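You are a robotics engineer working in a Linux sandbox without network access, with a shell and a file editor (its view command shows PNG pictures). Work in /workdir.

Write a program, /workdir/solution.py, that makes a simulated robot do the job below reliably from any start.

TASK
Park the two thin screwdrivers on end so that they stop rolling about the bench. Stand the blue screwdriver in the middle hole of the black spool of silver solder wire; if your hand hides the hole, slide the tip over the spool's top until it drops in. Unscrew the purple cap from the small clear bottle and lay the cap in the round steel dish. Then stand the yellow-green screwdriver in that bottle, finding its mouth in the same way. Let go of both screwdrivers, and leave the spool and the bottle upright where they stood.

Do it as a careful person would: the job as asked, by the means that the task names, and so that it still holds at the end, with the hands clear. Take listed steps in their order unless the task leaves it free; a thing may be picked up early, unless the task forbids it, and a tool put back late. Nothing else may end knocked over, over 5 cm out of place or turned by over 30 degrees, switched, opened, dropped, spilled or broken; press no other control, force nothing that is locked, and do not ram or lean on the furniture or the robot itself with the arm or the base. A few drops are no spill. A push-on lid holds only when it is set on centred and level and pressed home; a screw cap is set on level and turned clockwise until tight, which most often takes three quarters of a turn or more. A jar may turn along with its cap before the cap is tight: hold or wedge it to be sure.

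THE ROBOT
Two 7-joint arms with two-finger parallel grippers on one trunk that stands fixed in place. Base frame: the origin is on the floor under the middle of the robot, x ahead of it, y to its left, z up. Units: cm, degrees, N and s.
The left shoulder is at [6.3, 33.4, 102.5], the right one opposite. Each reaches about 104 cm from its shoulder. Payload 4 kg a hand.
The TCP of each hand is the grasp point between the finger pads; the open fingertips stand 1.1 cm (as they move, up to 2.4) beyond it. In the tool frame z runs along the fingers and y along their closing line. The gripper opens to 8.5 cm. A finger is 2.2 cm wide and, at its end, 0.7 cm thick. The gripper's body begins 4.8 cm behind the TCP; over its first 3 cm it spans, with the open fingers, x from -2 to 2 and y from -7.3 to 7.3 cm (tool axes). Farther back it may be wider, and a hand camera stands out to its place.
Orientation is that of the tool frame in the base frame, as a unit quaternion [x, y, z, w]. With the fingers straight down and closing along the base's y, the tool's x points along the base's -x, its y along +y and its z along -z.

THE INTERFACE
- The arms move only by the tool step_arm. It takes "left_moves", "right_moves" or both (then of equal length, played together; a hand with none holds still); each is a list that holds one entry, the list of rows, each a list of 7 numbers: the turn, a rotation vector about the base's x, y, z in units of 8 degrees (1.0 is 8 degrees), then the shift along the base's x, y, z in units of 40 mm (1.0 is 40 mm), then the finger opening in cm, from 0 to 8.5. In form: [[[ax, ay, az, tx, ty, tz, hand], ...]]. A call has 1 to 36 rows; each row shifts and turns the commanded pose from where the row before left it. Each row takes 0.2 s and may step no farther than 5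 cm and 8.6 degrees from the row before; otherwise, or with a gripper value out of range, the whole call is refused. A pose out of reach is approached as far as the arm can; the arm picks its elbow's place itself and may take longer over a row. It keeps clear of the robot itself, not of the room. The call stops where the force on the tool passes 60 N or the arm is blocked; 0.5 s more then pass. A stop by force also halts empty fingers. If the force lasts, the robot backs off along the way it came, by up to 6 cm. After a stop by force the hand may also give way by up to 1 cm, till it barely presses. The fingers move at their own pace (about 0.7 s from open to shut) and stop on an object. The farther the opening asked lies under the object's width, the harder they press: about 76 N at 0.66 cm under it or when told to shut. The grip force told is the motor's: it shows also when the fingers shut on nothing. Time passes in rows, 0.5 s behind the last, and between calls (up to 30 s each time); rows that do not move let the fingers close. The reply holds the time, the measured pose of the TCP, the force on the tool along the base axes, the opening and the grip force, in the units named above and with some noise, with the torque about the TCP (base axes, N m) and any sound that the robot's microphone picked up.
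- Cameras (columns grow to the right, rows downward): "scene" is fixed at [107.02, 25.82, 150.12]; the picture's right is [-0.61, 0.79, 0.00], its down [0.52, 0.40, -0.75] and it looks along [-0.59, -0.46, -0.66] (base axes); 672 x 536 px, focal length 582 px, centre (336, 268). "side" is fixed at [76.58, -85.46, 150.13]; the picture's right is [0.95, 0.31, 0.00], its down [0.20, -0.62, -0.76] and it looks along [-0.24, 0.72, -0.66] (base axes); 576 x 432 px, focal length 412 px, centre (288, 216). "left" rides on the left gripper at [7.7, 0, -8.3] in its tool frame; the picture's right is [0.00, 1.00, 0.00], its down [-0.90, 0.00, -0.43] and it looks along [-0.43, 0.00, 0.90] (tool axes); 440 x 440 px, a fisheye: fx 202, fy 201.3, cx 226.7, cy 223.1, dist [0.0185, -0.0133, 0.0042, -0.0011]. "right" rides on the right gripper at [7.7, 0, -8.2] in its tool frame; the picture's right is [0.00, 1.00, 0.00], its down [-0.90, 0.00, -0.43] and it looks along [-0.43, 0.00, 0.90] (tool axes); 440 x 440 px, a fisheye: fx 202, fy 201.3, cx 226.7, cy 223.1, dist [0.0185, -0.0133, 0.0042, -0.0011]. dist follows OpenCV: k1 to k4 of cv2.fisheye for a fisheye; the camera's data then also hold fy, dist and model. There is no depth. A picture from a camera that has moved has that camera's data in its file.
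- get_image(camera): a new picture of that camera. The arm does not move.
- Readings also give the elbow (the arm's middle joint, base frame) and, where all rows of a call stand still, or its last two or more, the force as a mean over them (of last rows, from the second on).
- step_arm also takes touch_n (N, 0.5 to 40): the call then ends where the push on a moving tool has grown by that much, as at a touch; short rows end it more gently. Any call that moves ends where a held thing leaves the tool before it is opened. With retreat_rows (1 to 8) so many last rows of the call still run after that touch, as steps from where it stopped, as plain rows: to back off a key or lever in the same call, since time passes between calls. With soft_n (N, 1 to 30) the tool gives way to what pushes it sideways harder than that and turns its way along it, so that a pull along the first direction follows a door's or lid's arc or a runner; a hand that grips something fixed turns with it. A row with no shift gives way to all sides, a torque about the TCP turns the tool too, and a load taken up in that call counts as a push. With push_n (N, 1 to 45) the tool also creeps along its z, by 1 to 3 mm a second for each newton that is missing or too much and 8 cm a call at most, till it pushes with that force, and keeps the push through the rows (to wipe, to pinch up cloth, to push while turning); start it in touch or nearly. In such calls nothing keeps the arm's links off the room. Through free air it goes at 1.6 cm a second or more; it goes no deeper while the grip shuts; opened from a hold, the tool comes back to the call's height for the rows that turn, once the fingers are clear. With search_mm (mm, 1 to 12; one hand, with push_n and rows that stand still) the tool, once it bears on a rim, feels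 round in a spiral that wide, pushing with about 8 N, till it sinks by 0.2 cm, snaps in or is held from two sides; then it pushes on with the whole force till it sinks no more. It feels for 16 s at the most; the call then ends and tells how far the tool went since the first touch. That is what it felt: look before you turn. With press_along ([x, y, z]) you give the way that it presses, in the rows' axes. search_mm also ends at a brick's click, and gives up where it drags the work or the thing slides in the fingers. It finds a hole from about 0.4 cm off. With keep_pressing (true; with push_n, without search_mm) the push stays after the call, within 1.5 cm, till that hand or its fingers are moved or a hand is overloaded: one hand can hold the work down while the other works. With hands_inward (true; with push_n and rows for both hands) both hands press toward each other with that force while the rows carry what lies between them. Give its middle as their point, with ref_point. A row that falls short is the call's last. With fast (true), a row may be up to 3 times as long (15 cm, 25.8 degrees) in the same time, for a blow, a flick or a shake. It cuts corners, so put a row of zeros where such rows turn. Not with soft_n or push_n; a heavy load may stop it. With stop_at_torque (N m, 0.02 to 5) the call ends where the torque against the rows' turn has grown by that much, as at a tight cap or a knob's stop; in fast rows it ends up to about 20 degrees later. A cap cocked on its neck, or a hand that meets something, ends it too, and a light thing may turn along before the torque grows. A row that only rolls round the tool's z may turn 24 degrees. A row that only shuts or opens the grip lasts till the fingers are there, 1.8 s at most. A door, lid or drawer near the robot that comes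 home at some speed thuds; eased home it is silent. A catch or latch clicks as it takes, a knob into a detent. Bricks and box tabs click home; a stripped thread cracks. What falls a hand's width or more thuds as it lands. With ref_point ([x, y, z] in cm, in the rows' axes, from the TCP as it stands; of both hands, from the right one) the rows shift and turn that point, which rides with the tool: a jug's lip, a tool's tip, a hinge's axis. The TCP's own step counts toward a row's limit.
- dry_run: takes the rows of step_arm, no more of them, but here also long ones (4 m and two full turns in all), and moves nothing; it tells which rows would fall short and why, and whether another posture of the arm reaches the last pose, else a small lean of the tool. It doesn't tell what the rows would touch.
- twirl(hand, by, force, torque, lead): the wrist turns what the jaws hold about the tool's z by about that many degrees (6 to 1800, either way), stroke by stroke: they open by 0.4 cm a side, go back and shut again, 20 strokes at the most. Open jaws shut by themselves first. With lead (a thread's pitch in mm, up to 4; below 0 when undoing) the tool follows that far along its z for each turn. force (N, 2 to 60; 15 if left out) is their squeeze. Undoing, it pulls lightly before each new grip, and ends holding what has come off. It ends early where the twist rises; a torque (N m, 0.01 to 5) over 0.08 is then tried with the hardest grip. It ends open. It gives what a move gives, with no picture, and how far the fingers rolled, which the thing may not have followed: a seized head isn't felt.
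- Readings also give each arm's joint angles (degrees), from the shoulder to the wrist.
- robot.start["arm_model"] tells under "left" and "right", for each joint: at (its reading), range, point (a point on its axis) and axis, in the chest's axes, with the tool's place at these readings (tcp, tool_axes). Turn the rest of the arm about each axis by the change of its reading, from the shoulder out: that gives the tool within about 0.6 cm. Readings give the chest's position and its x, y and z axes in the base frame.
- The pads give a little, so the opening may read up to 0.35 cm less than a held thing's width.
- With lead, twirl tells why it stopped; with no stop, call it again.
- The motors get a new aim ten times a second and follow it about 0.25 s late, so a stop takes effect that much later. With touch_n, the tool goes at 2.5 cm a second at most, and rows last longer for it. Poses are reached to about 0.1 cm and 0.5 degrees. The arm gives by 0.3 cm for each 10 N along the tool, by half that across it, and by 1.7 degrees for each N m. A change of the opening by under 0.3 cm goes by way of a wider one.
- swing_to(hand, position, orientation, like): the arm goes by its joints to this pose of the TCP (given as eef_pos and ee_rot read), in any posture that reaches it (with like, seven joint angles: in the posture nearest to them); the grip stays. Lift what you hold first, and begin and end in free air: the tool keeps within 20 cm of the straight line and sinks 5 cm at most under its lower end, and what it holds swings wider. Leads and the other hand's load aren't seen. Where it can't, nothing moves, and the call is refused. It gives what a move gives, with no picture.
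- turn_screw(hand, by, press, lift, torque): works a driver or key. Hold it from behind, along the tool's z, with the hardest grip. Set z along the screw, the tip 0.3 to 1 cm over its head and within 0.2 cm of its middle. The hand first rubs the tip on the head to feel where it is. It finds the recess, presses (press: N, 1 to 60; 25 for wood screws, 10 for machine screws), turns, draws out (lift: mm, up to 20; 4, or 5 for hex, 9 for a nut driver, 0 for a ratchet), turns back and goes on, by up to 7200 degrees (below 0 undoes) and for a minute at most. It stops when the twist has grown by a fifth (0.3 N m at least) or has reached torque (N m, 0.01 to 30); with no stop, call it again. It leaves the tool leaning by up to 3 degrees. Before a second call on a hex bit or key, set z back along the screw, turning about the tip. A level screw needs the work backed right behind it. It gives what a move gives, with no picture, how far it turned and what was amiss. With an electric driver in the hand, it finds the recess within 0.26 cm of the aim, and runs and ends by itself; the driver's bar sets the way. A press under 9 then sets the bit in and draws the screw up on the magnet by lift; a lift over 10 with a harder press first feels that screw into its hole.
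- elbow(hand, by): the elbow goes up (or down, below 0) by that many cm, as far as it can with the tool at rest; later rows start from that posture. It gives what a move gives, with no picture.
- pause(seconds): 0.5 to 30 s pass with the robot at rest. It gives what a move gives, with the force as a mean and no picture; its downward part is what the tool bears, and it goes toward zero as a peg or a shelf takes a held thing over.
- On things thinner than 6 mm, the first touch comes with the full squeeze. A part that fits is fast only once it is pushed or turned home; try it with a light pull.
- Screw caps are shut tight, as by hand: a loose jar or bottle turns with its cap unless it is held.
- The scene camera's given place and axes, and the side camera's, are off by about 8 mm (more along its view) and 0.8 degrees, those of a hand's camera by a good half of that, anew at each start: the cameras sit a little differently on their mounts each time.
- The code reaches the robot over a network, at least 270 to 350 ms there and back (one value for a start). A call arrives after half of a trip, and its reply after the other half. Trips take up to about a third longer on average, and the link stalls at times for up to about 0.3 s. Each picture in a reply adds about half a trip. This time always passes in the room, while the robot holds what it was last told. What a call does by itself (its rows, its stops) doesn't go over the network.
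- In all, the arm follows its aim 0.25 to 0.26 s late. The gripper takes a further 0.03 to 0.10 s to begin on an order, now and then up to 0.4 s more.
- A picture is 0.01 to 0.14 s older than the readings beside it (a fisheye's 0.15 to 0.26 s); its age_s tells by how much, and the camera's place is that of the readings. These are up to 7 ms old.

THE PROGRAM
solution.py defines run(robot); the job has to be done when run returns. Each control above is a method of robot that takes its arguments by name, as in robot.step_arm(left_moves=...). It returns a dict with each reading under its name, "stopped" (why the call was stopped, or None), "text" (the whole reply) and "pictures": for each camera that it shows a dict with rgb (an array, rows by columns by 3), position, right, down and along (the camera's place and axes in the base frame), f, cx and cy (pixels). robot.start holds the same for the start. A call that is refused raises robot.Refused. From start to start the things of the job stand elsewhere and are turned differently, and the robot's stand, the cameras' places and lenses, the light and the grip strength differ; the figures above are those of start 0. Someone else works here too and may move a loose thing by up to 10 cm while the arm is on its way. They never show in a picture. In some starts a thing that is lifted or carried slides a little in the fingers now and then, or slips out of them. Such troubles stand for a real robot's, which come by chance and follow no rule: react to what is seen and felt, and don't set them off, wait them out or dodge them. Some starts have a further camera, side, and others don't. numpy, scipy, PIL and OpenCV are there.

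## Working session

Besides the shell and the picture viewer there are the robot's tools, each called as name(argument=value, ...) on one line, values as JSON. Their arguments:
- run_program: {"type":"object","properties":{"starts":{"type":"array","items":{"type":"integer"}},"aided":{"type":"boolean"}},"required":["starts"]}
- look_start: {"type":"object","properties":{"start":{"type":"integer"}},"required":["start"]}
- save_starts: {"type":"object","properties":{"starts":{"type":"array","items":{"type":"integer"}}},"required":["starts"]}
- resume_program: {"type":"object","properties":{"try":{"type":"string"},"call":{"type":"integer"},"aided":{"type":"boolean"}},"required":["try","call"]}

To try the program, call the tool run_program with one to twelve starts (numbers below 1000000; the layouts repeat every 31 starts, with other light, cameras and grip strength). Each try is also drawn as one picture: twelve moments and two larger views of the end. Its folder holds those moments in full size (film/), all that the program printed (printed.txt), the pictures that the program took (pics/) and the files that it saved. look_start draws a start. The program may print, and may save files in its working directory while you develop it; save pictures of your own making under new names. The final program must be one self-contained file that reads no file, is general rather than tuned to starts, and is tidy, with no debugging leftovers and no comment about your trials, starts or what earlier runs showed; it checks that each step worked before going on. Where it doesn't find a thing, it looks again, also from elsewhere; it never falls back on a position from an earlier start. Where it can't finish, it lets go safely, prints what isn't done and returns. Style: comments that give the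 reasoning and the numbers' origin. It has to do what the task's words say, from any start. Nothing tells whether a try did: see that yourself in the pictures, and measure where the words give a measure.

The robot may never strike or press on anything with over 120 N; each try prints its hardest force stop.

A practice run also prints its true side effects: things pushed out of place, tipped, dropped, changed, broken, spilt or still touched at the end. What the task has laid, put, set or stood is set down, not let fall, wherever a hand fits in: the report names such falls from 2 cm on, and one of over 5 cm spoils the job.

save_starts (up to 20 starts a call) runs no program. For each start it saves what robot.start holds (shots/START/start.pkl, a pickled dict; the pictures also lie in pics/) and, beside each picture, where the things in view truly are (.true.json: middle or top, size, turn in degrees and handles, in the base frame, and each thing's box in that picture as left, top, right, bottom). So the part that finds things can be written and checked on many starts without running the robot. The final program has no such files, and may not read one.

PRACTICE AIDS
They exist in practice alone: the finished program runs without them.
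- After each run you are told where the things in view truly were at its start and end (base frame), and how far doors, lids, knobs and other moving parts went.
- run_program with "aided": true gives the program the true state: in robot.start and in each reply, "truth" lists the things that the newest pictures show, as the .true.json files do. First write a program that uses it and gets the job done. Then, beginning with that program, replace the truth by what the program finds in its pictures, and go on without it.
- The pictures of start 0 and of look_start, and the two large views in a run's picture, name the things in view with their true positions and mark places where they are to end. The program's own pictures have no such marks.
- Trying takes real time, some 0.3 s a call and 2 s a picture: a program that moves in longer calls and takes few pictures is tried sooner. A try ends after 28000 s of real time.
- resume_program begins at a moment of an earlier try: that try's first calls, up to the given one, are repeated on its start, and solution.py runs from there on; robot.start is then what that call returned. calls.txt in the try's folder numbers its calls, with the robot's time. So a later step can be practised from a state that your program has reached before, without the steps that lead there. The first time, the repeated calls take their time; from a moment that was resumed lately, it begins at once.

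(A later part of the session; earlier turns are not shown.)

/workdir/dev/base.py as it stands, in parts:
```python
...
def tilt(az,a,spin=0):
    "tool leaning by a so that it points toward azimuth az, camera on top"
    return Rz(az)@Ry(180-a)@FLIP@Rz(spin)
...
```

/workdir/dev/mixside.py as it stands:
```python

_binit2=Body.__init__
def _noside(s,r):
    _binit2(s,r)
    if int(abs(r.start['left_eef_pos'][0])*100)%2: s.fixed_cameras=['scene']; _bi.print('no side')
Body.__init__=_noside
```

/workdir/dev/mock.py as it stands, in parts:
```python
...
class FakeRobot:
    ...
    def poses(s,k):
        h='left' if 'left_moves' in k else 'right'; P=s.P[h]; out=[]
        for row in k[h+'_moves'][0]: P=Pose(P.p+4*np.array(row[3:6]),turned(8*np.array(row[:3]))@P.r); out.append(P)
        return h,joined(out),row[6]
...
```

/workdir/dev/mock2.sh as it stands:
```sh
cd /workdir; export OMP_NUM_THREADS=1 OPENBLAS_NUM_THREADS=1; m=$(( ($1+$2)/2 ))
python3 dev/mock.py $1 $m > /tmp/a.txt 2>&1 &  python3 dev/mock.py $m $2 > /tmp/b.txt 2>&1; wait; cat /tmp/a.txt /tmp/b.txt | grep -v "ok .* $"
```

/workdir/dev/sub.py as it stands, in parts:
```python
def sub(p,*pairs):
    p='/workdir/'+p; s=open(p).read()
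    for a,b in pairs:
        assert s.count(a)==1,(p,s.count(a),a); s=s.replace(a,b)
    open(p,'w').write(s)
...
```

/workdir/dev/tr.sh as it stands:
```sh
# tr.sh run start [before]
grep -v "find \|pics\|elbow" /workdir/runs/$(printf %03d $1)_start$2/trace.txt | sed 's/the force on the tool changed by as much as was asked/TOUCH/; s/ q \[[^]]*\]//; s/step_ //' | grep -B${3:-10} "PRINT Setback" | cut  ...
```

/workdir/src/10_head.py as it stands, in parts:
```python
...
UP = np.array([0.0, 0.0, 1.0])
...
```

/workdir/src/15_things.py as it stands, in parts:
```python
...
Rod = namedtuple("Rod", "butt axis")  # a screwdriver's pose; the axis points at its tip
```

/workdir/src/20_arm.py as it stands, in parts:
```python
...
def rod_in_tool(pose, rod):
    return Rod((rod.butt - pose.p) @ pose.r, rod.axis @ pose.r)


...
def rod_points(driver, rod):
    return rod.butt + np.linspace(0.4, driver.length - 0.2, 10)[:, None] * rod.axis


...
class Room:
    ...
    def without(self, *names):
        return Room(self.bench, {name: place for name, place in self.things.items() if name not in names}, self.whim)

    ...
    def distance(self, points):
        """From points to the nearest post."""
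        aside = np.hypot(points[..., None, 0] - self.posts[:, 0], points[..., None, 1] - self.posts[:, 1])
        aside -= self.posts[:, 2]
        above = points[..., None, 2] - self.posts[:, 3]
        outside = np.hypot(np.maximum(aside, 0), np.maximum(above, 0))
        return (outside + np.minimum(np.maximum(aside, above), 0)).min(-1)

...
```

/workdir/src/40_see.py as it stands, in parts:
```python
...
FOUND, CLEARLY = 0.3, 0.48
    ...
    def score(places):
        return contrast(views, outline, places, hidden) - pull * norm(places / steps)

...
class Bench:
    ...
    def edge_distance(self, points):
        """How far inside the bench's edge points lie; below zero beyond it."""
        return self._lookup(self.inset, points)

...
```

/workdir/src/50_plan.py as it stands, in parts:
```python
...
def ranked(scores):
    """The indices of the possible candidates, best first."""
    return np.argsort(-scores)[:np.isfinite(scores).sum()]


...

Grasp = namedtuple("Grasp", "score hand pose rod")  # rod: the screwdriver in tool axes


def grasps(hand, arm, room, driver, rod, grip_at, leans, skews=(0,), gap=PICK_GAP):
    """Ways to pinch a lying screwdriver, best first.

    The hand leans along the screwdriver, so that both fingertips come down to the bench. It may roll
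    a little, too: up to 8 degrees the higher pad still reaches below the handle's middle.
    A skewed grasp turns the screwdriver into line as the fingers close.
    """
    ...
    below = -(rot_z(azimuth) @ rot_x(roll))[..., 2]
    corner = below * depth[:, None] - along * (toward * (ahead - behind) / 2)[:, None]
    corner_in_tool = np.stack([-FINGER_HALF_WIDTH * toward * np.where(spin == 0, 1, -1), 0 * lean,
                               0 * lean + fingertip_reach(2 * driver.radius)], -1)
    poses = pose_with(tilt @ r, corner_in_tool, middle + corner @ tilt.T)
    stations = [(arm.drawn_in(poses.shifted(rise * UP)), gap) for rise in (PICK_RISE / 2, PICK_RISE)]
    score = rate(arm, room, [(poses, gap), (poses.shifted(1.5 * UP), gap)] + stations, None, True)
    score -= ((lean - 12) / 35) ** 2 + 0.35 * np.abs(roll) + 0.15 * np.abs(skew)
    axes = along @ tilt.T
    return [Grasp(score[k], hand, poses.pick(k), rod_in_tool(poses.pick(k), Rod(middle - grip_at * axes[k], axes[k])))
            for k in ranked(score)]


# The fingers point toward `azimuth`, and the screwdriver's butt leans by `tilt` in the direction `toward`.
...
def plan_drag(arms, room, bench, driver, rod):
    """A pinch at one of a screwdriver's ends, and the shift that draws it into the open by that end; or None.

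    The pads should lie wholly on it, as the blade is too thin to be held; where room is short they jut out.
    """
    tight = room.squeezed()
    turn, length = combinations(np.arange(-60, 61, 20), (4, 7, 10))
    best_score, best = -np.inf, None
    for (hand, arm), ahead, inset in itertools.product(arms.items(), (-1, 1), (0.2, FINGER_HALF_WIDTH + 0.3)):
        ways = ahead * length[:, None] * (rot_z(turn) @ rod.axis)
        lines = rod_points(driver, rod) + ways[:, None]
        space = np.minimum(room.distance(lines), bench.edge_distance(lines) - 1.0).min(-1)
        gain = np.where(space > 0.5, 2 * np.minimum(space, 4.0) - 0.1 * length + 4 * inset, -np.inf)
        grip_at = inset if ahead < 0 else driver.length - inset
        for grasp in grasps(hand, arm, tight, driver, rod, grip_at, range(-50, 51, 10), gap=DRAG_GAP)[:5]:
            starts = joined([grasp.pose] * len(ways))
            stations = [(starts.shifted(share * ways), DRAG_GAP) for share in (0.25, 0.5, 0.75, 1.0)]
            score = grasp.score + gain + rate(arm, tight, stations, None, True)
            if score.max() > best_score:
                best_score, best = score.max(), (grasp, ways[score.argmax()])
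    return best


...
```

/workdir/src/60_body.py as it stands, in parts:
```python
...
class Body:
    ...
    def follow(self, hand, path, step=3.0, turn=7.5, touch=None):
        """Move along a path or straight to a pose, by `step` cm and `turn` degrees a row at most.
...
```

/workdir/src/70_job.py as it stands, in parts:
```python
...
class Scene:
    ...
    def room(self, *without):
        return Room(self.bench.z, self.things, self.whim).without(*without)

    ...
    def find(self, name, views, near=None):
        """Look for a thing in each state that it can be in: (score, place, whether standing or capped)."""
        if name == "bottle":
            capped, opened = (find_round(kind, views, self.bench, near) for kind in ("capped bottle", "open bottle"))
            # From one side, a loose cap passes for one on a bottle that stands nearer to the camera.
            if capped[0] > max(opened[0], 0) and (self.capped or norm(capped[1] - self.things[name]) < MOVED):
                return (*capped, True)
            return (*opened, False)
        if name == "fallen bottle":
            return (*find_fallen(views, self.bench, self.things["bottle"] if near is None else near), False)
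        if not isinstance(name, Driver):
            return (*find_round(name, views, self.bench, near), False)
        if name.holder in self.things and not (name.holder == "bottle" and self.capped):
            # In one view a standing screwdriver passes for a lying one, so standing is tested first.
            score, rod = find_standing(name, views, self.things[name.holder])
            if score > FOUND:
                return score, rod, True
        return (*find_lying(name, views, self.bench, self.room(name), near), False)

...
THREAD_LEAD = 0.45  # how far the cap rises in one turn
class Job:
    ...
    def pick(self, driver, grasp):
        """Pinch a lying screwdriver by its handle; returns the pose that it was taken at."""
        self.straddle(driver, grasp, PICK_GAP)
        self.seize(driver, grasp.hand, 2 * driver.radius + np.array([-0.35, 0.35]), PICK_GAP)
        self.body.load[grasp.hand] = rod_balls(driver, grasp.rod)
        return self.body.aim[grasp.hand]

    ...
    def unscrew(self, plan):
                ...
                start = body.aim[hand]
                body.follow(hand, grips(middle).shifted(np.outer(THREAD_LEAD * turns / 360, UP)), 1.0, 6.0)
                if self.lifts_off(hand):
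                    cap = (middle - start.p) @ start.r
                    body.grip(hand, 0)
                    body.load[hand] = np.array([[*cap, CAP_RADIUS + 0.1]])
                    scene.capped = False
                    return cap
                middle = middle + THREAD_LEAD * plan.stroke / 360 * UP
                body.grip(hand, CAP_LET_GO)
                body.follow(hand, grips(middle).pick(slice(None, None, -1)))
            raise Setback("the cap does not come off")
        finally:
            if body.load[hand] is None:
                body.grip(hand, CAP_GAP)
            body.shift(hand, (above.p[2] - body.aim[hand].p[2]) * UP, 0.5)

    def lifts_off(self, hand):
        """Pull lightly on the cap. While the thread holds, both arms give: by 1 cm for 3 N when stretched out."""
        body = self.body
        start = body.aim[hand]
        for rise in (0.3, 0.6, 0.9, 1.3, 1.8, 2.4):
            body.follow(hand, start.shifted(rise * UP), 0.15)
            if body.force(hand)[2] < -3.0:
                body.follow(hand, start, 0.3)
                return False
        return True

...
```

```bash
cd /workdir && python3 - <<'E'
exec(open('/workdir/dev/sub.py').read())
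sub('src/70_job.py',
("""            if score > FOUND:
                return score, rod, True
""","""            was_lying = name in self.things and name not in self.standing
            if score > (CLEARLY if was_lying else FOUND):
                return score, rod, True
"""),
("""                middle = middle + THREAD_LEAD * plan.stroke / 360 * UP
""","""                middle = middle + (body.aim[hand].p - start.p) * UP
"""),
("""                body.follow(hand, start, 0.3)
                return False
""","""                body.follow(hand, start, 0.3, touch=11.0)  # a cap that has jumped its thread stays higher up
                return False
"""))
sub('src/50_plan.py',
("""Grasp = namedtuple("Grasp", "score hand pose rod")  # rod: the screwdriver in tool axes

""","""Grasp = namedtuple("Grasp", "score hand pose rod")  # rod: the screwdriver in tool axes


def slides_clear(room, driver, rod, ends):
    \"\"\"Whether a lying screwdriver can be slid to each of the rods `ends` without pushing anything.\"\"\"
    space = room.distance(np.linspace(rod_points(driver, rod), rod_points(driver, ends), 5)).min(-1)
    return (space > np.minimum(space[0] - 0.1, driver.radius + 0.2)).all(0)

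"""),
("""    axes = along @ tilt.T
    return [Grasp(score[k], hand, poses.pick(k), rod_in_tool(poses.pick(k), Rod(middle - grip_at * axes[k], axes[k])))
            for k in ranked(score)]
""","""    axes = along @ tilt.T
    butts = middle - grip_at * axes
    return [Grasp(score[k], hand, poses.pick(k), rod_in_tool(poses.pick(k), Rod(butts[k], axes[k])))
            for k in ranked(score) if not skew[k] or slides_clear(room, driver, rod, Rod(butts[k], axes[k]))]
"""),
("""        lines = rod_points(driver, rod) + ways[:, None]
        space = np.minimum(room.distance(lines), bench.edge_distance(lines) - 1.0).min(-1)
        gain = np.where(space > 0.5, 2 * np.minimum(space, 4.0) - 0.1 * length + 4 * inset, -np.inf)
""","""        lines = rod_points(driver, rod) + ways[:, None]
        space = np.minimum(room.distance(lines), bench.edge_distance(lines) - 1.0).min(-1)
        # The dish's flaring wall is left out here, since that is what it may have to pass under.
        clear = [slides_clear(room.without("dish"), driver, rod, Rod(rod.butt + way, rod.axis)) for way in ways]
        gain = np.where((space > 0.5) & clear, 2 * np.minimum(space, 4.0) - 0.1 * length + 4 * inset, -np.inf)
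"""))
sub('src/50_plan.py',("""def slides_clear(room, driver, rod, ends):
    \"\"\"Whether a lying screwdriver can be slid to each of the rods `ends` without pushing anything.\"\"\"
    space = room.distance(np.linspace(rod_points(driver, rod), rod_points(driver, ends), 5)).min(-1)
    return (space > np.minimum(space[0] - 0.1, driver.radius + 0.2)).all(0)
""","""def slides_clear(room, driver, rod, goal):
    \"\"\"Whether a lying screwdriver can be slid to another pose without pushing anything.\"\"\"
    space = room.distance(np.linspace(rod_points(driver, rod), rod_points(driver, goal), 5)).min(-1)
    return space.min() > min(space[0] - 0.2, driver.radius + 0.2)
"""))
E
sh dev/build.sh dev/mixside.py; (time sh dev/mock2.sh 1000 1040) 2>&1 | cut -c1-220
```

```text
failed []
failed []

real	4m44.539s
user	8m21.533s
sys	0m5.703s
```

```bash
cd /workdir && cat /tmp/a.txt /tmp/b.txt | awk '{print $1,$2,$4}' | tr '\n' ';'; (time sh dev/mock2.sh 0 60) 2>&1 | cut -c1-220; cat /tmp/a.txt /tmp/b.txt | awk '{print $1,$2,$4}' | tr '\n' ';'; cat src/*.py > backup/v028.py; cat dev/mixside.py
```

```text
1000 ok 4;1001 ok 4;1002 ok 5;1003 ok 4;1004 ok 5;1005 ok 4;1006 ok 5;1007 ok 5;1008 ok 4;1009 ok 4;1010 ok 3;1011 ok 3;1012 ok 4;1013 ok 4;1014 ok 5;1015 ok 4;1016 ok 5;1017 ok 4;1018 ok 5;1019 ok 3;failed [] ;1020 ok 4;1021 ok 5;1022 ok 4;1023 ok 4;1024 ok 4;1025 ok 5;1026 ok 3;1027 ok 4;1028 ok 4;1029 ok 5;1030 ok 4;1031 ok 4;1032 ok 4;1033 ok 4;1034 ok 4;1035 ok 4;1036 ok 4;1037 ok 5;1038 ok 4;1039 ok 4;failed [] ;failed []
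failed []

real	4m31.869s
user	8m25.643s
sys	0m4.808s
0 ok 3;1 ok 3;2 ok 4;3 ok 3;4 ok 3;5 ok 4;6 ok 3;7 ok 4;8 ok 3;9 ok 4;10 ok 3;11 ok 4;12 ok 3;13 ok 3;14 ok 3;15 ok 4;16 ok 4;17 ok 3;18 ok 3;19 ok 4;20 ok 4;21 ok 3;22 ok 3;23 ok 3;24 ok 4;25 ok 4;26 ok 4;27 ok 3;28 ok 4;29 ok 4;failed [] ;30 ok 3;31 ok 3;32 ok 3;33 ok 4;34 ok 5;35 ok 4;36 ok 3;37 ok 3;38 ok 3;39 ok 3;40 ok 4;41 ok 3;42 ok 3;43 ok 4;44 ok 5;45 ok 3;46 ok 3;47 ok 4;48 ok 4;49 ok 5;50 ok 3;51 ok 3;52 ok 5;53 ok 5;54 ok 3;55 ok 3;56 ok 3;57 ok 4;58 ok 3;59 ok 4;failed [] ;
_binit2=Body.__init__
def _noside(s,r):
    _binit2(s,r)
    if int(abs(r.start['left_eef_pos'][0])*100)%2: s.fixed_cameras=['scene']; _bi.print('no side')
Body.__init__=_noside
```

run_program(starts=[168,163,172,173,174,186,187,188,189,190,191,192], aided=true)

```text
start 168: the program ran to its end; ended at 568 s after 374 calls; force stops 0; side effects: none; picture: runs/028_start168/film.png
truly, at the start (base frame, cm): blue screwdriver middle [63.8, 2.1, 78.5], turned 110.0 degrees; solder spool middle [74.1, 1.0, 79.4], turned -75.0 degrees; small clear bottle middle [77.4, -19.2, 83.6], turned 12.0 degrees; steel parts dish middle [77.1, -37.2, 80.1], turned -150.0 degrees; green screwdriver middle [66.5, -18.7, 78.4], turned -170.0 degrees
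truly, at the end (base frame, cm): blue screwdriver middle [75.4, 1.7, 83.2], turned -159.0 degrees; solder spool middle [74.1, 1.0, 79.4], turned -75.0 degrees; small clear bottle middle [77.4, -19.2, 83.6], turned 11.0 degrees; steel parts dish middle [77.1, -37.2, 80.1], turned -150.0 degrees; green screwdriver middle [76.9, -19.0, 85.1], turned -130.0 degrees; lid middle [76.9, -37.2, 79.3], turned -91.0 degrees; usb plug middle [89.6, 61.5, 110.0], turned 108.0 degrees; charging cable middle [93.6, 25.6, 78.2]; earbud middle [91.7, 60.3, 112.1], turned 130.0 degrees
truly, parts that move: charger switch turns from -9 (shut) to 9 (open) degrees: -9 at the start, -9 to -9 on the way, -9 at the end
Done: both screwdrivers stand and the cap lies in the dish.
calls 374 pics 96 cpu 32

start 163: the program ran to its end; ended at 459 s after 285 calls; force stops 0; side effects: none; picture: runs/028_start163/film.png
truly, at the start (base frame, cm): blue screwdriver middle [54.2, -3.9, 78.5], turned -2.0 degrees; solder spool middle [58.4, 7.5, 79.4], turned 170.0 degrees; small clear bottle middle [72.4, -28.5, 83.6], turned 41.0 degrees; steel parts dish middle [72.7, -56.6, 80.1], turned 149.0 degrees; green screwdriver middle [57.8, -26.3, 78.4], turned 54.0 degrees; lid middle [72.4, -28.5, 88.6], turned 41.0 degrees
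truly, at the end (base frame, cm): blue screwdriver middle [58.8, 9.0, 83.1], turned -73.0 degrees; solder spool middle [58.4, 7.5, 79.4], turned 170.0 degrees; small clear bottle middle [72.6, -28.6, 83.6], turned 43.0 degrees; steel parts dish middle [72.7, -56.6, 80.1], turned 149.0 degrees; green screwdriver middle [72.6, -28.2, 85.1], turned -160.0 degrees; usb plug middle [84.6, 56.6, 110.0], turned 108.0 degrees; earbud middle [86.7, 55.4, 112.1], turned 130.0 degrees; thick usb cable middle [84.9, 56.0, 121.7]; lid middle [72.8, -56.5, 79.3], turned 7.0 degrees; earbud middle [87.6, 55.3, 120.3], turned 127.0 degrees; earphone cable middle [86.9, 55.5, 122.1]; charging cable middle [88.6, 20.7, 78.2]; neckband pod middle [88.0, 61.5, 105.9], turned 141.0 degrees; usb plug middle [92.7, 58.4, 106.6], turned 129.0 degrees
truly, parts that move: charger switch turns from -9 (shut) to 9 (open) degrees: -9 at the start, -9 to -9 on the way, -9 at the end
no side
Done: both screwdrivers stand and the cap lies in the dish.
calls 285 pics 74 cpu 27

start 172: the program ran to its end; ended at 796 s after 502 calls; force stops 0; side effects: none; picture: runs/028_start172/film.png
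truly, at the start (base frame, cm): blue screwdriver middle [79.0, -20.9, 78.5], turned 46.0 degrees; solder spool middle [67.9, 9.8, 79.4], turned 5.0 degrees; small clear bottle middle [60.7, -4.9, 83.6], turned -131.0 degrees; steel parts dish middle [79.4, -44.0, 80.1], turned 18.0 degrees; green screwdriver middle [68.1, -15.8, 78.4], turned 159.0 degrees; lid middle [60.7, -4.9, 88.6], turned -131.0 degrees
truly, at the end (base frame, cm): blue screwdriver middle [68.8, 7.9, 83.3], turned 118.0 degrees; solder spool middle [67.9, 9.8, 79.4], turned 5.0 degrees; small clear bottle middle [60.9, -5.1, 83.6], turned -133.0 degrees; steel parts dish middle [79.4, -44.0, 80.1], turned 18.0 degrees; green screwdriver middle [60.8, -5.6, 85.1], turned 170.0 degrees; lid middle [79.5, -44.1, 79.3], turned 1.0 degrees; usb plug middle [89.6, 61.5, 110.0], turned 108.0 degrees; charging cable middle [93.6, 25.6, 78.2]
truly, parts that move: charger switch turns from -9 (shut) to 9 (open) degrees: -9 at the start, -9 to -9 on the way, -9 at the end; heater knob turns from 0 (shut) to 120 (open) degrees: 0 at the start, 0 to 0 on the way, 0 at the end
Setback: the right hand has lost what it held.
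Setback: the left hand has lost what it held.
Setback: the right hand has lost what it held.
Setback: the right hand has lost what it held.
Done: both screwdrivers stand and the cap lies in the dish.
calls 502 pics 160 cpu 69

start 173: the program ran to its end; ended at 503 s after 311 calls; force stops 0; side effects: none; picture: runs/028_start173/film.png
truly, at the start (base frame, cm): blue screwdriver middle [64.8, -22.6, 78.5], turned 75.0 degrees; solder spool middle [67.7, 28.3, 79.4], turned 61.0 degrees; small clear bottle middle [59.1, -9.8, 83.6], turned -122.0 degrees; steel parts dish middle [65.2, -43.9, 80.1], turned 160.0 degrees; green screwdriver middle [57.3, 9.8, 78.4], turned 167.0 degrees; lid middle [59.1, -9.8, 88.6], turned -122.0 degrees
truly, at the end (base frame, cm): blue screwdriver middle [67.3, 29.8, 83.1], turned -6.0 degrees; solder spool middle [67.7, 28.3, 79.4], turned 61.0 degrees; small clear bottle middle [59.0, -9.8, 83.6], turned -122.0 degrees; steel parts dish middle [65.2, -43.9, 80.1], turned 160.0 degrees; green screwdriver middle [58.8, -9.6, 85.1], turned -110.0 degrees; lid middle [65.2, -43.7, 79.3], turned -152.0 degrees; usb plug middle [84.6, 61.5, 110.0], turned 108.0 degrees; charging cable middle [88.6, 25.6, 78.2]; earbud middle [86.7, 60.3, 112.1], turned 130.0 degrees; thick usb cable middle [84.9, 60.9, 121.7]
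truly, parts that move: charger switch turns from -9 (shut) to 9 (open) degrees: -9 at the start, -9 to -9 on the way, -9 at the end
no side
Setback: the blue screwdriver has moved.
Done: both screwdrivers stand and the cap lies in the dish.
calls 311 pics 83 cpu 41

start 174: the program ran to its end; ended at 740 s after 497 calls; force stops 0; side effects: none; picture: runs/028_start174/film.png
truly, at the start (base frame, cm): blue screwdriver middle [72.0, 33.4, 78.5], turned 130.0 degrees; solder spool middle [69.1, 13.2, 79.4], turned 65.0 degrees; small clear bottle middle [79.3, -19.6, 83.6], turned 71.0 degrees; steel parts dish middle [73.9, -35.3, 80.1], turned 91.0 degrees; green screwdriver middle [84.5, 1.0, 78.4], turned -75.0 degrees
truly, at the end (base frame, cm): blue screwdriver middle [70.3, 12.3, 83.2], turned -75.0 degrees; solder spool middle [69.1, 13.2, 79.4], turned 65.0 degrees; small clear bottle middle [79.4, -19.8, 83.6], turned 73.0 degrees; steel parts dish middle [73.9, -35.3, 80.1], turned 91.0 degrees; green screwdriver middle [79.1, -19.5, 85.1], turned 156.0 degrees; lid middle [74.1, -35.2, 79.3], turned 26.0 degrees
truly, parts that move: charger switch turns from -9 (shut) to 9 (open) degrees: -9 at the start, -9 to -9 on the way, -9 at the end
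Setback: the left hand has lost what it held.
Setback: the fingers missed the yellow-green screwdriver.
Setback: the left hand has lost what it held.
Done: both screwdrivers stand and the cap lies in the dish.
calls 497 pics 164 cpu 62

start 186: the program ran to its end; ended at 571 s after 358 calls; force stops 0; side effects: none; picture: runs/028_start186/film.png
truly, at the start (base frame, cm): blue screwdriver middle [69.8, 5.7, 78.5], turned 100.0 degrees; solder spool middle [67.5, -9.9, 79.4], turned -40.0 degrees; small clear bottle middle [55.7, -22.7, 83.6], turned -36.0 degrees; steel parts dish middle [64.4, -40.9, 80.1], turned 57.0 degrees; green screwdriver middle [72.2, -24.1, 78.4], turned -128.0 degrees; lid middle [55.7, -22.7, 88.6], turned -36.0 degrees
truly, at the end (base frame, cm): blue screwdriver middle [68.3, -8.6, 83.1], turned 76.0 degrees; solder spool middle [67.5, -9.9, 79.4], turned -40.0 degrees; small clear bottle middle [55.6, -22.8, 83.6], turned -35.0 degrees; steel parts dish middle [64.4, -40.9, 80.1], turned 57.0 degrees; green screwdriver middle [55.3, -22.5, 85.1], turned -128.0 degrees; lid middle [64.8, -40.7, 79.3], turned -44.0 degrees; charging cable middle [88.6, 30.6, 78.2]; usb plug middle [84.6, 66.5, 110.0], turned 108.0 degrees
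truly, parts that move: charger switch turns from -9 (shut) to 9 (open) degrees: -9 at the start, -9 to -9 on the way, -9 at the end; top bench drawer unit drawer slides from 0 (shut) to 273 (open) mm: 0 at the start, 0 to 0 on the way, 0 at the end
no side
Setback: the left hand has lost what it held.
Setback: the left hand has lost what it held.
Done: both screwdrivers stand and the cap lies in the dish.
calls 358 pics 92 cpu 46

start 187: the program ran to its end; ended at 556 s after 339 calls; force stops 0; side effects: none; picture: runs/028_start187/film.png
truly, at the start (base frame, cm): blue screwdriver middle [67.4, -21.1, 78.5], turned 8.0 degrees; solder spool middle [82.2, -10.6, 79.4], turned 6.0 degrees; small clear bottle middle [81.6, -25.1, 83.6], turned 0.0 degrees; steel parts dish middle [82.5, -46.9, 80.1], turned -42.0 degrees; green screwdriver middle [71.6, -7.9, 78.4], turned 148.0 degrees
truly, at the end (base frame, cm): blue screwdriver middle [83.2, -9.4, 83.1], turned -18.0 degrees; solder spool middle [82.2, -10.6, 79.4], turned 6.0 degrees; small clear bottle middle [81.6, -25.2, 83.6], turned 3.0 degrees; steel parts dish middle [82.5, -46.9, 80.1], turned -42.0 degrees; green screwdriver middle [81.3, -24.8, 85.1], turned -130.0 degrees; lid middle [82.9, -46.9, 79.3], turned -90.0 degrees
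truly, parts that move: charger switch turns from -9 (shut) to 9 (open) degrees: -9 at the start, -9 to -9 on the way, -9 at the end; heater knob turns from 0 (shut) to 120 (open) degrees: 0 at the start, 0 to 0 on the way, 0 at the end
no side
Setback: the blue screwdriver has moved.
Done: both screwdrivers stand and the cap lies in the dish.
calls 339 pics 83 cpu 30

start 188: the program ran to its end; ended at 559 s after 357 calls; force stops 0; side effects: none; picture: runs/028_start188/film.png
truly, at the start (base frame, cm): blue screwdriver middle [79.2, -4.7, 78.5], turned -50.0 degrees; solder spool middle [71.7, 18.9, 79.4], turned 28.0 degrees; small clear bottle middle [73.5, -19.5, 83.6], turned 180.0 degrees; steel parts dish middle [67.9, -39.3, 80.1], turned -23.0 degrees; green screwdriver middle [61.8, 0.4, 78.4], turned 83.0 degrees; lid middle [73.5, -19.5, 88.6], turned 180.0 degrees
truly, at the end (base frame, cm): blue screwdriver middle [73.0, 19.7, 83.1], turned -43.0 degrees; solder spool middle [71.7, 18.9, 79.4], turned 28.0 degrees; small clear bottle middle [73.6, -19.5, 83.6], turned 180.0 degrees; steel parts dish middle [67.9, -39.3, 80.1], turned -23.0 degrees; green screwdriver middle [73.1, -19.6, 85.1], turned -32.0 degrees; lid middle [68.2, -39.0, 79.3], turned 165.0 degrees; usb plug middle [89.6, 61.5, 110.0], turned 108.0 degrees; charging cable middle [93.6, 25.6, 78.2]
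truly, parts that move: charger switch turns from -9 (shut) to 9 (open) degrees: -9 at the start, -9 to -9 on the way, -9 at the end
Done: both screwdrivers stand and the cap lies in the dish.
calls 357 pics 112 cpu 49

start 189: the program ran to its end; ended at 1360 s after 908 calls; force stops 0; side effects: none; picture: runs/028_start189/film.png
truly, at the start (base frame, cm): blue screwdriver middle [69.3, -10.7, 78.5], turned -25.0 degrees; solder spool middle [81.8, 28.6, 79.4], turned 100.0 degrees; small clear bottle middle [81.6, -20.0, 83.6], turned -94.0 degrees; steel parts dish middle [79.0, -48.7, 80.1], turned -21.0 degrees; green screwdriver middle [71.8, 6.3, 78.4], turned -43.0 degrees
truly, at the end (base frame, cm): blue screwdriver middle [83.1, 27.8, 83.1], turned -29.0 degrees; solder spool middle [81.8, 28.6, 79.4], turned 100.0 degrees; small clear bottle middle [81.5, -20.1, 83.6], turned -93.0 degrees; steel parts dish middle [79.0, -48.7, 80.1], turned -21.0 degrees; green screwdriver middle [81.2, -19.9, 85.1], turned 5.0 degrees; lid middle [79.1, -48.9, 79.3], turned -160.0 degrees
truly, parts that move: charger switch turns from -9 (shut) to 9 (open) degrees: -9 at the start, -9 to -9 on the way, -9 at the end; top bench drawer unit drawer slides from 0 (shut) to 273 (open) mm: 0 at the start, 0 to 0 on the way, 0 at the end
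Setback: the yellow-green screwdriver has moved.
Setback: the left hand has lost what it held.
Setback: the left hand has lost what it held.
Setback: the left hand has lost what it held.
Setback: the right hand has lost what it held.
Setback: the right hand has lost what it held.
Setback: the right hand has lost what it held.
Setback: the right hand has lost what it held.
Setback: the right hand has lost what it held.
Done: both screwdrivers stand and the cap lies in the dish.
calls 908 pics 291 cpu 90

start 190: the program ran to its end; ended at 544 s after 356 calls; force stops 0; side effects: none; picture: runs/028_start190/film.png
truly, at the start (base frame, cm): blue screwdriver middle [57.2, -23.3, 78.5], turned -60.0 degrees; solder spool middle [62.6, -1.5, 79.4], turned 49.0 degrees; small clear bottle middle [72.0, -28.4, 83.6], turned 78.0 degrees; steel parts dish middle [68.2, -41.5, 80.1], turned -94.0 degrees; green screwdriver middle [69.7, -18.2, 78.4], turned -60.0 degrees
truly, at the end (base frame, cm): blue screwdriver middle [61.9, -0.2, 83.2], turned 46.0 degrees; solder spool middle [62.6, -1.5, 79.4], turned 49.0 degrees; small clear bottle middle [72.0, -28.6, 83.6], turned 78.0 degrees; steel parts dish middle [63.8, -46.9, 80.1], turned -91.0 degrees; green screwdriver middle [71.7, -28.9, 85.1], turned -28.0 degrees; lid middle [63.9, -46.6, 79.3], turned 62.0 degrees; charging cable middle [88.6, 30.6, 78.2]
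truly, parts that move: charger switch turns from -9 (shut) to 9 (open) degrees: -9 at the start, -9 to -9 on the way, -9 at the end; heater knob turns from 0 (shut) to 120 (open) degrees: 0 at the start, 0 to 0 on the way, 0 at the end
Setback: the dish has moved.
Done: both screwdrivers stand and the cap lies in the dish.
calls 356 pics 114 cpu 38

start 191: the program ran to its end; ended at 600 s after 376 calls; force stops 0; side effects: none; picture: runs/028_start191/film.png
truly, at the start (base frame, cm): blue screwdriver middle [75.3, 12.3, 78.5], turned 95.0 degrees; solder spool middle [74.8, -10.5, 79.4], turned -11.0 degrees; small clear bottle middle [81.7, -19.6, 83.6], turned 77.0 degrees; steel parts dish middle [68.6, -35.4, 80.1], turned 132.0 degrees; green screwdriver middle [77.7, -4.0, 78.4], turned -76.0 degrees
truly, at the end (base frame, cm): blue screwdriver middle [73.6, -9.7, 83.2], turned -5.0 degrees; solder spool middle [74.8, -10.5, 79.4], turned -11.0 degrees; small clear bottle middle [81.7, -19.7, 83.6], turned 77.0 degrees; steel parts dish middle [68.6, -35.4, 80.1], turned 132.0 degrees; green screwdriver middle [81.2, -19.8, 85.1], turned -90.0 degrees; lid middle [68.6, -35.4, 79.3], turned -6.0 degrees; charging cable middle [93.6, 30.6, 78.2]
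truly, parts that move: charger switch turns from -9 (shut) to 9 (open) degrees: -9 at the start, -9 to -9 on the way, -9 at the end; top bench drawer unit drawer slides from 0 (shut) to 273 (open) mm: 0 at the start, 0 to 0 on the way, 0 at the end
no side
Done: both screwdrivers stand and the cap lies in the dish.
calls 376 pics 86 cpu 28

start 192: the program ran to its end; ended at 482 s after 309 calls; force stops 0; side effects: none; picture: runs/028_start192/film.png
truly, at the start (base frame, cm): blue screwdriver middle [73.0, -9.2, 78.5], turned -151.0 degrees; solder spool middle [61.5, 7.6, 79.4], turned -89.0 degrees; small clear bottle middle [70.4, -21.7, 83.6], turned 129.0 degrees; steel parts dish middle [71.2, -50.7, 80.1], turned 93.0 degrees; green screwdriver middle [72.1, 2.8, 78.4], turned 119.0 degrees; lid middle [70.4, -21.7, 88.6], turned 129.0 degrees
truly, at the end (base frame, cm): blue screwdriver middle [62.1, 8.9, 83.2], turned -112.0 degrees; solder spool middle [61.5, 7.6, 79.4], turned -89.0 degrees; small clear bottle middle [70.4, -21.6, 83.6], turned 129.0 degrees; steel parts dish middle [71.2, -50.7, 80.1], turned 93.0 degrees; green screwdriver middle [70.3, -21.1, 85.1], turned -179.0 degrees; lid middle [71.4, -50.2, 79.3], turned 98.0 degrees; usb plug middle [84.6, 56.5, 110.0], turned 108.0 degrees; earbud middle [86.7, 55.3, 112.1], turned 130.0 degrees; thick usb cable middle [84.9, 55.9, 121.7]; earphone cable middle [86.9, 55.4, 122.1]; usb plug middle [86.0, 57.1, 121.7], turned 139.0 degrees; charging cable middle [88.6, 20.6, 78.2]; neckband pod middle [88.0, 61.5, 105.9], turned 141.0 degrees; usb plug middle [92.7, 58.4, 106.6], turned 129.0 degrees
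truly, parts that move: charger switch turns from -9 (shut) to 9 (open) degrees: -9 at the start, -9 to -9 on the way, -9 at the end; top bench drawer unit drawer slides from 0 (shut) to 273 (open) mm: 0 at the start, 0 to 0 on the way, 0 at the end
Done: both screwdrivers stand and the cap lies in the dish.
calls 309 pics 96 cpu 34
```

```bash
cd /workdir && sh dev/tr.sh 28 189 9 | cut -c1-170
```

```text
[133]   l 5  t 224.2 [78.92, -12.76, 94.46] F [-0.2, -0.6, -1.0] g 7.54  
[135]    go True 0.0s
[141]   l 3  t 232.5 [78.95, -12.77, 85.31] F [0.2, -0.3, 0.4] g 7.54  
[142]    go True 0.0s
[147]    reach_for_bottle (17.40 left (-70.00 86.00 6.60) right 20 0 -30.00 80.00)
[148]   l 7 4.0 t 239.4 [80.05, -15.93, 84.86] F [0.9, 0.3, 0.0] g 7.54  
[153]   l 1  t 244.4 [80.05, -15.93, 84.86] F [-0.06, -0.23, -0.02] g 8.24  
[154]   l 1  t 245.7 [80.05, -15.93, 84.86] F [-0.01, -0.17, 0.05] g 7.5  
[155]   l 4  t 247.4 [78.99, -12.67, 85.15] F [-0.2, 0.3, -0.1] g 7.5  
[155] PRINT Setback: the yellow-green screwdriver has moved.
--
[305]   l 5  t 469.1 [75.37, 10.65, 83.74] F [0.4, 0.5, -0.7] g 0.82  
[305] >> insert 
[305] >> upend 
[306]   l 8  t 471.6 [76.59, 7.73, 91.18] F [0.3, 0.3, -0.9] g 0.82  
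[308]   l 8  t 476.8 [77.73, 5.29, 92.91] F [0.1, 0.0, 0.1] g 0.82  
[309] >> take_stance 
[310]   l 8  t 481.3 [80.02, -3.42, 100.51] F [0.8, 0.5, 0.0] g 0.82  
[311]     TRUTH green screwdriver [82.2, -2.4, 94.9] -> [90.7, 1.9, 78.5] -59.0 46
[311]   l 9  t 483.5 [80.38, -12.34, 102.12] F [-0.2, 0.2, -0.2] g 0.02  heard: thud | stopped in row 7 (left hand): the held thing left the tool; the commanded pose is n
[312] PRINT Setback: the left hand has lost what it held.
--
[394] >> insert 
[394] >> upend 
[395]   l 9  t 607.3 [75.55, 4.56, 91.23] F [0.7, -0.6, -0.8] g 0.76  
[396]   l 8  t 610.5 [78.54, 2.11, 92.9] F [-0.2, 0.1, -0.7] g 0.76  
[396] >> take_stance 
[397]   r 5  t 612.7 [52.71, -43.64, 110.22] F [-0.5, -1.5, 0.9] g 8.53  
[398]   r 5  t 614.5 [45.77, -58.96, 114.33] F [0.4, -0.6, 0.9] g 8.53  
[399]     TRUTH green screwdriver [80.4, 3.6, 87.4] -> [87.3, -0.1, 78.4] -117.0 0
[399]   l 8  t 617.2 [80.13, -5.88, 100.03] F [1.0, -0.5, 0.9] g 0.01  stopped in row 8 (left hand): the held thing left the tool; the commanded pose is now the measured 
[400] PRINT Setback: the left hand has lost what it held.
--
[436]   l 18 2.5 t 669.7 [88.81, -0.91, 80.5] F [1.1, -0.2, 0.3] g 3.23  stopped in row 11 (left hand): TOUCH
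[438]   l 2  t 672.4 [88.81, -0.89, 80.6] F [0.4, -0.6, 0.1] g 3.23  
[439]   l 1  t 673.7 [88.82, -0.9, 80.61] F [0.01, 0.0, 0.15] g 1.38  
[440]   l 1  t 675.2 [88.82, -0.9, 80.61] F [0.06, -0.04, 0.01] g 0.69  
[441]   l 5  t 677.0 [88.73, -0.94, 83.64] F [0.9, 0.4, -0.8] g 0.69  
[441] >> lay_down 
[442]   l 6  t 679.9 [79.02, 2.33, 83.58] F [-0.2, 0.1, -0.6] g 0.69  
[444]     TRUTH green screwdriver [78.0, 3.8, 81.3] -> [76.7, 4.2, 78.4] -147.0 0
[444]   l 7  t 683.9 [70.43, 5.21, 83.59] F [1.2, 0.0, 0.3] g 0.0  stopped in row 7 (left hand): the held thing left the tool; the commanded pose is now the measured one
[445] PRINT Setback: the left hand has lost what it held.
--
[526] >> insert 
[526] >> upend 
[527]   r 7  t 804.4 [68.19, -3.32, 89.52] F [-0.1, -0.7, -0.3] g 0.79  
[528]   r 6  t 806.5 [73.21, -5.37, 92.44] F [0.3, 0.1, -0.7] g 0.79  
[530]     TRUTH green screwdriver [73.5, -4.5, 86.6] -> [80.6, 3.3, 84.9] -107.0 87
[530]   r 7  t 810.2 [78.64, 3.9, 93.11] F [0.3, -0.2, -0.2] g 0.85  
[531]     TRUTH green screwdriver [80.6, 3.3, 84.9] -> [86.5, 0.8, 78.4] 63.0 180
[531] >> take_stance 
[532]   r 8  t 813.5 [78.63, 3.89, 93.11] F [-0.1, 1.1, 0.1] g 0.02  stopped in row 1 (right hand): the held thing left the tool; the commanded pose is now the measured o
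[533] PRINT Setback: the right hand has lost what it held.
--
[603]    go True 0.0s
[608]    find_standing (0.04 ([ 82.33 -18.55  91.84] [-0.06 -0.2  -0.98])) 0.5s
[609]   r 9 4.0 t 917.6 [71.6, -4.8, 81.13] F [0.1, 0.2, 0.1] g 3.22  
[610]   r 18 2.5 t 921.1 [71.58, -4.81, 80.49] F [0.0, 0.4, -0.2] g 3.22  stopped in row 13 (right hand): TOUCH
[612]   r 2  t 923.8 [71.61, -4.84, 80.59] F [0.1, 0.1, -0.2] g 3.22  
[613]   r 1  t 925.0 [71.61, -4.84, 80.61] F [-0.26, 0.03, -0.2] g 1.37  
[614]     TRUTH green screwdriver [70.8, 0.9, 78.4] -> [71.1, 0.9, 78.4] 5.0 180
[614]   r 1  t 926.5 [71.61, -4.84, 80.6] F [0.21, 0.03, -0.33] g 0.82  
[615]   r 5  t 928.4 [71.57, -4.74, 83.68] F [0.8, -1.2, 0.5] g 0.0  
[615] PRINT Setback: the right hand has lost what it held.
--
[650] >> insert 
[650] >> upend 
[651]   r 6  t 980.8 [73.98, -3.65, 88.92] F [-0.2, -0.7, -0.5] g 0.76  
[652]   r 6  t 983.2 [76.1, -1.98, 92.64] F [0.4, 0.6, -0.8] g 0.76  
[653]   r 6  t 985.3 [78.18, -0.35, 93.63] F [-0.1, 0.3, -0.8] g 0.76  
[653] >> take_stance 
[654]   r 6  t 987.4 [78.62, -5.55, 100.85] F [-0.8, 0.9, -0.2] g 0.76  
[655]     TRUTH green screwdriver [80.4, -6.9, 94.5] -> [88.9, -17.1, 78.4] -49.0 90
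[655]   r 7  t 989.7 [79.87, -16.64, 103.68] F [1.0, -1.5, 0.3] g 0.0  heard: thud | stopped in row 7 (right hand): the held thing left the tool; the commanded pose is no
[656] PRINT Setback: the right hand has lost what it held.
--
[733]   r 18 2.5 t 1103.4 [73.71, -11.02, 80.55] F [-0.7, -0.2, 0.1] g 3.24  stopped in row 14 (right hand): TOUCH
[735]   r 2  t 1106.0 [73.7, -11.01, 80.7] F [-0.4, 0.0, 1.1] g 3.24  
[736]   r 1  t 1107.3 [73.69, -11.01, 80.7] F [-0.15, 0.18, 0.0] g 1.43  
[737]   r 1  t 1108.8 [73.69, -11.0, 80.7] F [-0.04, -0.14, -0.11] g 0.77  
[738]   r 5  t 1110.7 [73.67, -11.02, 83.68] F [0.0, 0.6, -0.1] g 0.77  
[738] >> insert 
[738] >> upend 
[739]     TRUTH green screwdriver [73.2, -5.3, 81.4] -> [74.5, -7.6, 78.4] 8.0 135
[739]   r 8  t 1113.7 [74.93, -10.17, 90.99] F [0.2, 0.0, 1.0] g 0.0  stopped in row 8 (right hand): the held thing left the tool; the commanded pose is now the measured 
[740] PRINT Setback: the right hand has lost what it held.
--
[767]   r 18 2.5 t 1152.1 [75.49, -13.15, 80.62] F [0.2, 0.0, 0.5] g 3.19  stopped in row 15 (right hand): TOUCH
[769]   r 2  t 1154.8 [75.5, -13.17, 80.71] F [0.2, 0.1, 1.0] g 3.19  
[770]   r 1  t 1156.0 [75.51, -13.17, 80.72] F [0.06, 0.28, -0.46] g 1.38  
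[771]   r 1  t 1157.5 [75.5, -13.18, 80.72] F [-0.05, 0.01, 0.02] g 0.8  
[772]   r 5  t 1159.4 [75.56, -13.26, 83.72] F [0.1, 0.2, -0.4] g 0.8  
[772] >> insert 
[772] >> upend 
[773]     TRUTH green screwdriver [74.6, -7.7, 81.4] -> [75.1, -7.5, 78.4] 15.0 135
[773]   r 9  t 1162.0 [76.32, -9.76, 89.24] F [-1.2, 2.5, -0.2] g 0.0  stopped in row 9 (right hand): the held thing left the tool; the commanded pose is now the measured
[774] PRINT Setback: the right hand has lost what it held.
```

```bash
cd /workdir && grep "plan_direct\|plan_relay\|PRINT\|find green" runs/028_start189/trace.txt | cut -c1-210 | awk '!/plan_direct/ || ++c<400' | grep -v "plan_direct None" | sed -n 1,75p
```

```text
[55]    find green all (0.72 ([76.68 11.41 78.38] [-0.69 -0.73  0.  ]) False)
[55] PRINT Next: stand the blue screwdriver in the spool.
[55]    plan_direct (10.23 right P[70.81 -7.68 80.46]z[-0. -0. -1.] ([2.2  0.   1.96] [-1. -0.  0.])) 0.2s
[65]    find green near (0.72 ([76.74 11.24 78.38] [-0.69 -0.72  0.  ]) False)
[72]    find green near (0.76 ([76.74 11.22 78.38] [-0.69 -0.72  0.  ]) False)
[128]    find green near (0.72 ([76.64 11.43 78.38] [-0.68 -0.73  0.  ]) False)
[128] PRINT Next: unscrew the cap.
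[140]    find green near (0.67 ([76.59 11.44 78.38] [-0.68 -0.73  0.  ]) False)
[147]    find green near (0.66 ([76.76 11.2  78.38] [-0.7  -0.71  0.  ]) False)
[152]    find green near (0.49 ([67.9   1.52 78.38] [0.67 0.75 0.  ]) False)
[155] PRINT Setback: the yellow-green screwdriver has moved.
[165]    find green near (0.71 ([76.68 11.37 78.38] [-0.69 -0.73  0.  ]) False)
[165] PRINT Next: unscrew the cap.
[280]    find green near (0.72 ([76.67 11.4  78.38] [-0.68 -0.73  0.  ]) False)
[280] PRINT Next: stand the yellow-green screwdriver in the bottle.
[280]    plan_direct (7.85 left P[75.42 10.51 80.59]z[ 0.1  -0.1  -0.99] ([-1.5   0.    2.23] [1. 0. 0.])) 0.0s
[298]    find green near (0.76 ([76.7  11.42 78.38] [-0.69 -0.72  0.  ]) False)
[312] PRINT Setback: the left hand has lost what it held.
[323]    find green all (0.72 ([96.51  5.66 78.38] [-0.83 -0.55  0.  ]) False)
[323] PRINT Next: stand the yellow-green screwdriver in the bottle.
[328]    plan_direct (9.66 left P[72.45  7.11 80.69]z[-0.1  -0.33 -0.94] ([ 2.04 -0.    1.71] [-0.94 -0.    0.34])) 0.1s
[328]    plan_relay ((1.98 right P[88.7   0.5  80.61]z[ 0.54  0.35 -0.77] ([-5.74 -0.    7.72] [ 0.77  0.   -0.64])) P[70.16 -0.58 80.61]z[ 0.18  0.62 -0.77]) 0.2s
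[339]    find green near (0.65 ([96.37  5.65 78.38] [-0.83 -0.56  0.  ]) False)
[346]    find green near (0.66 ([96.27  5.68 78.38] [-0.82 -0.57  0.  ]) False)
[371]    find green near (0.67 ([73.04  8.76 78.38] [-0.29 -0.96  0.  ]) False)
[371] PRINT Next: stand the yellow-green screwdriver in the bottle.
[371]    plan_direct (9.54 left P[72.47  7.44 80.76]z[-0.04 -0.35 -0.94] ([-2.15 -0.    1.75] [ 0.94 -0.    0.34])) 0.0s
[380]    find green near (0.73 ([73.03  8.79 78.38] [-0.3  -0.96  0.  ]) False)
[387]    find green near (0.76 ([72.94  8.82 78.38] [-0.3  -0.95  0.  ]) False)
[400] PRINT Setback: the left hand has lost what it held.
[412]    find green all (0.82 ([93.67 -3.19 78.38] [-0.9   0.43  0.  ]) False)
[412] PRINT Next: stand the yellow-green screwdriver in the bottle.
[417]    plan_direct (10.69 right P[68.04  2.36 80.69]z[-0.03  0.34 -0.94] ([2.04 0.   1.71] [-0.94 -0.    0.34])) 0.1s
[417]    plan_relay ((2.42 left P[88.93 -0.91 80.61]z[ 0.58 -0.28 -0.77] ([ 2.6  -0.    5.08] [-0.77 -0.   -0.64])) P[67.74  6.27 80.61]z[ 0.05 -0.64 -0.77]) 0.3s
[427]    find green near (0.80 ([93.68 -3.22 78.38] [-0.9   0.43  0.  ]) False)
[434]    find green near (0.79 ([93.6  -3.14 78.38] [-0.91  0.43  0.  ]) False)
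[445] PRINT Setback: the left hand has lost what it held.
[453]    find green all (0.76 ([80.73 -1.61 78.38] [-0.57  0.82  0.  ]) False)
[453] PRINT Next: stand the yellow-green screwdriver in the bottle.
[458]    plan_direct (9.75 right P[68.42  6.56 80.69]z[ 0.03  0.34 -0.94] ([2.04 0.   1.71] [-0.94 -0.    0.34])) 0.1s
[458]    plan_relay ((4.65 left P[78.09  2.23 80.69]z[ 0.19 -0.28 -0.94] ([-3.6  -0.    3.77] [ 0.94  0.   -0.34])) P[68.74  9.88 80.69]z[-0.03 -0.34 -0.94]) 0.3s
[470]    find green near (0.73 ([80.82 -1.71 78.38] [-0.57  0.82  0.  ]) False)
[477]    find green near (0.68 ([80.8  -1.82 78.38] [-0.56  0.83  0.  ]) False)
[502]    find green near (0.73 ([68.51  5.58 78.38] [0.09 1.   0.  ]) False)
[502] PRINT Next: stand the yellow-green screwdriver in the bottle.
[502]    plan_direct (11.03 right P[68.63  6.91 80.69]z[ 0.03  0.34 -0.94] ([2.04 0.   1.71] [-0.94 -0.    0.34])) 0.1s
[512]    find green near (0.71 ([68.57  5.6  78.38] [0.08 1.   0.  ]) False)
[519]    find green near (0.71 ([68.56  5.76 78.38] [0.08 1.   0.  ]) False)
[533] PRINT Setback: the right hand has lost what it held.
[543]    find green all (0.83 ([92.92 -2.31 78.38] [-0.9   0.43  0.  ]) False)
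[543] PRINT Next: stand the yellow-green screwdriver in the bottle.
[548]    plan_direct (11.06 right P[71.29 -4.81 80.62]z[-0.01  0.17 -0.98] ([1.66 0.   1.97] [-0.98 -0.    0.17])) 0.1s
[548]    plan_relay ((3.49 left P[84.78  1.59 80.69]z[ 0.45 -0.22 -0.87] ([6.67 0.   6.51] [-0.87 -0.   -0.5 ])) P[70.7   2.91 80.69]z[ 0.04 -0.5  -0.87]) 0.3s
[558]    find green near (0.80 ([92.9  -2.35 78.38] [-0.9   0.44  0.  ]) False)
[565]    find green near (0.80 ([92.89 -2.32 78.38] [-0.9   0.43  0.  ]) False)
[591]    find green near (0.76 ([71.54 -6.21 78.38] [-0.09  1.    0.  ]) False)
[591] PRINT Next: stand the yellow-green screwdriver in the bottle.
[591]    plan_direct (11.03 right P[71.43 -4.93 80.62]z[-0.02  0.17 -0.98] ([1.66 0.   1.97] [-0.98 -0.    0.17])) 0.1s
[601]    find green near (0.74 ([71.55 -6.07 78.38] [-0.1  1.   0. ]) False)
[608]    find green near (0.75 ([71.47 -6.14 78.38] [-0.09  1.    0.  ]) False)
[615] PRINT Setback: the right hand has lost what it held.
[626]    find green all (0.76 ([72.09 -6.17 78.38] [-0.12  0.99  0.  ]) False)
[626] PRINT Next: stand the yellow-green screwdriver in the bottle.
[626]    plan_direct (10.16 right P[72.   -5.43 80.61]z[-0.08  0.64 -0.77] ([-2.    0.    1.22] [0.77 0.   0.64])) 0.1s
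[636]    find green near (0.76 ([72.14 -6.08 78.38] [-0.13  0.99  0.  ]) False)
[643]    find green near (0.75 ([72.15 -6.09 78.38] [-0.13  0.99  0.  ]) False)
[656] PRINT Setback: the right hand has lost what it held.
[665]    find green all (0.74 ([ 93.78 -22.45  78.38] [-0.68  0.74  0.  ]) False)
[665] PRINT Next: stand the yellow-green screwdriver in the bottle.
[670]    plan_direct (9.48 right P[ 73.49 -10.92  80.62]z[-0.01  0.17 -0.98] ([ 1.66 -0.    1.97] [-0.98 -0.    0.17])) 0.1s
[670]    plan_relay ((-4.42 left P[ 87.35 -15.21  80.52]z[ 0.48 -0.6  -0.64] ([4.59 0.   8.79] [-0.64 -0.   -0.77])) P[73.28 -2.52 80.52]z[-0.01 -0.77 -0.64]) 0.2s
[680]    find green near (0.72 ([ 93.73 -22.33  78.38] [-0.68  0.74  0.  ]) False)
[687]    find green near (0.71 ([ 93.62 -22.35  78.38] [-0.67  0.74  0.  ]) False)
[715]    find green near (0.74 ([ 73.69 -12.48  78.38] [-0.05  1.    0.  ]) False)
[715] PRINT Next: stand the yellow-green screwdriver in the bottle.
```

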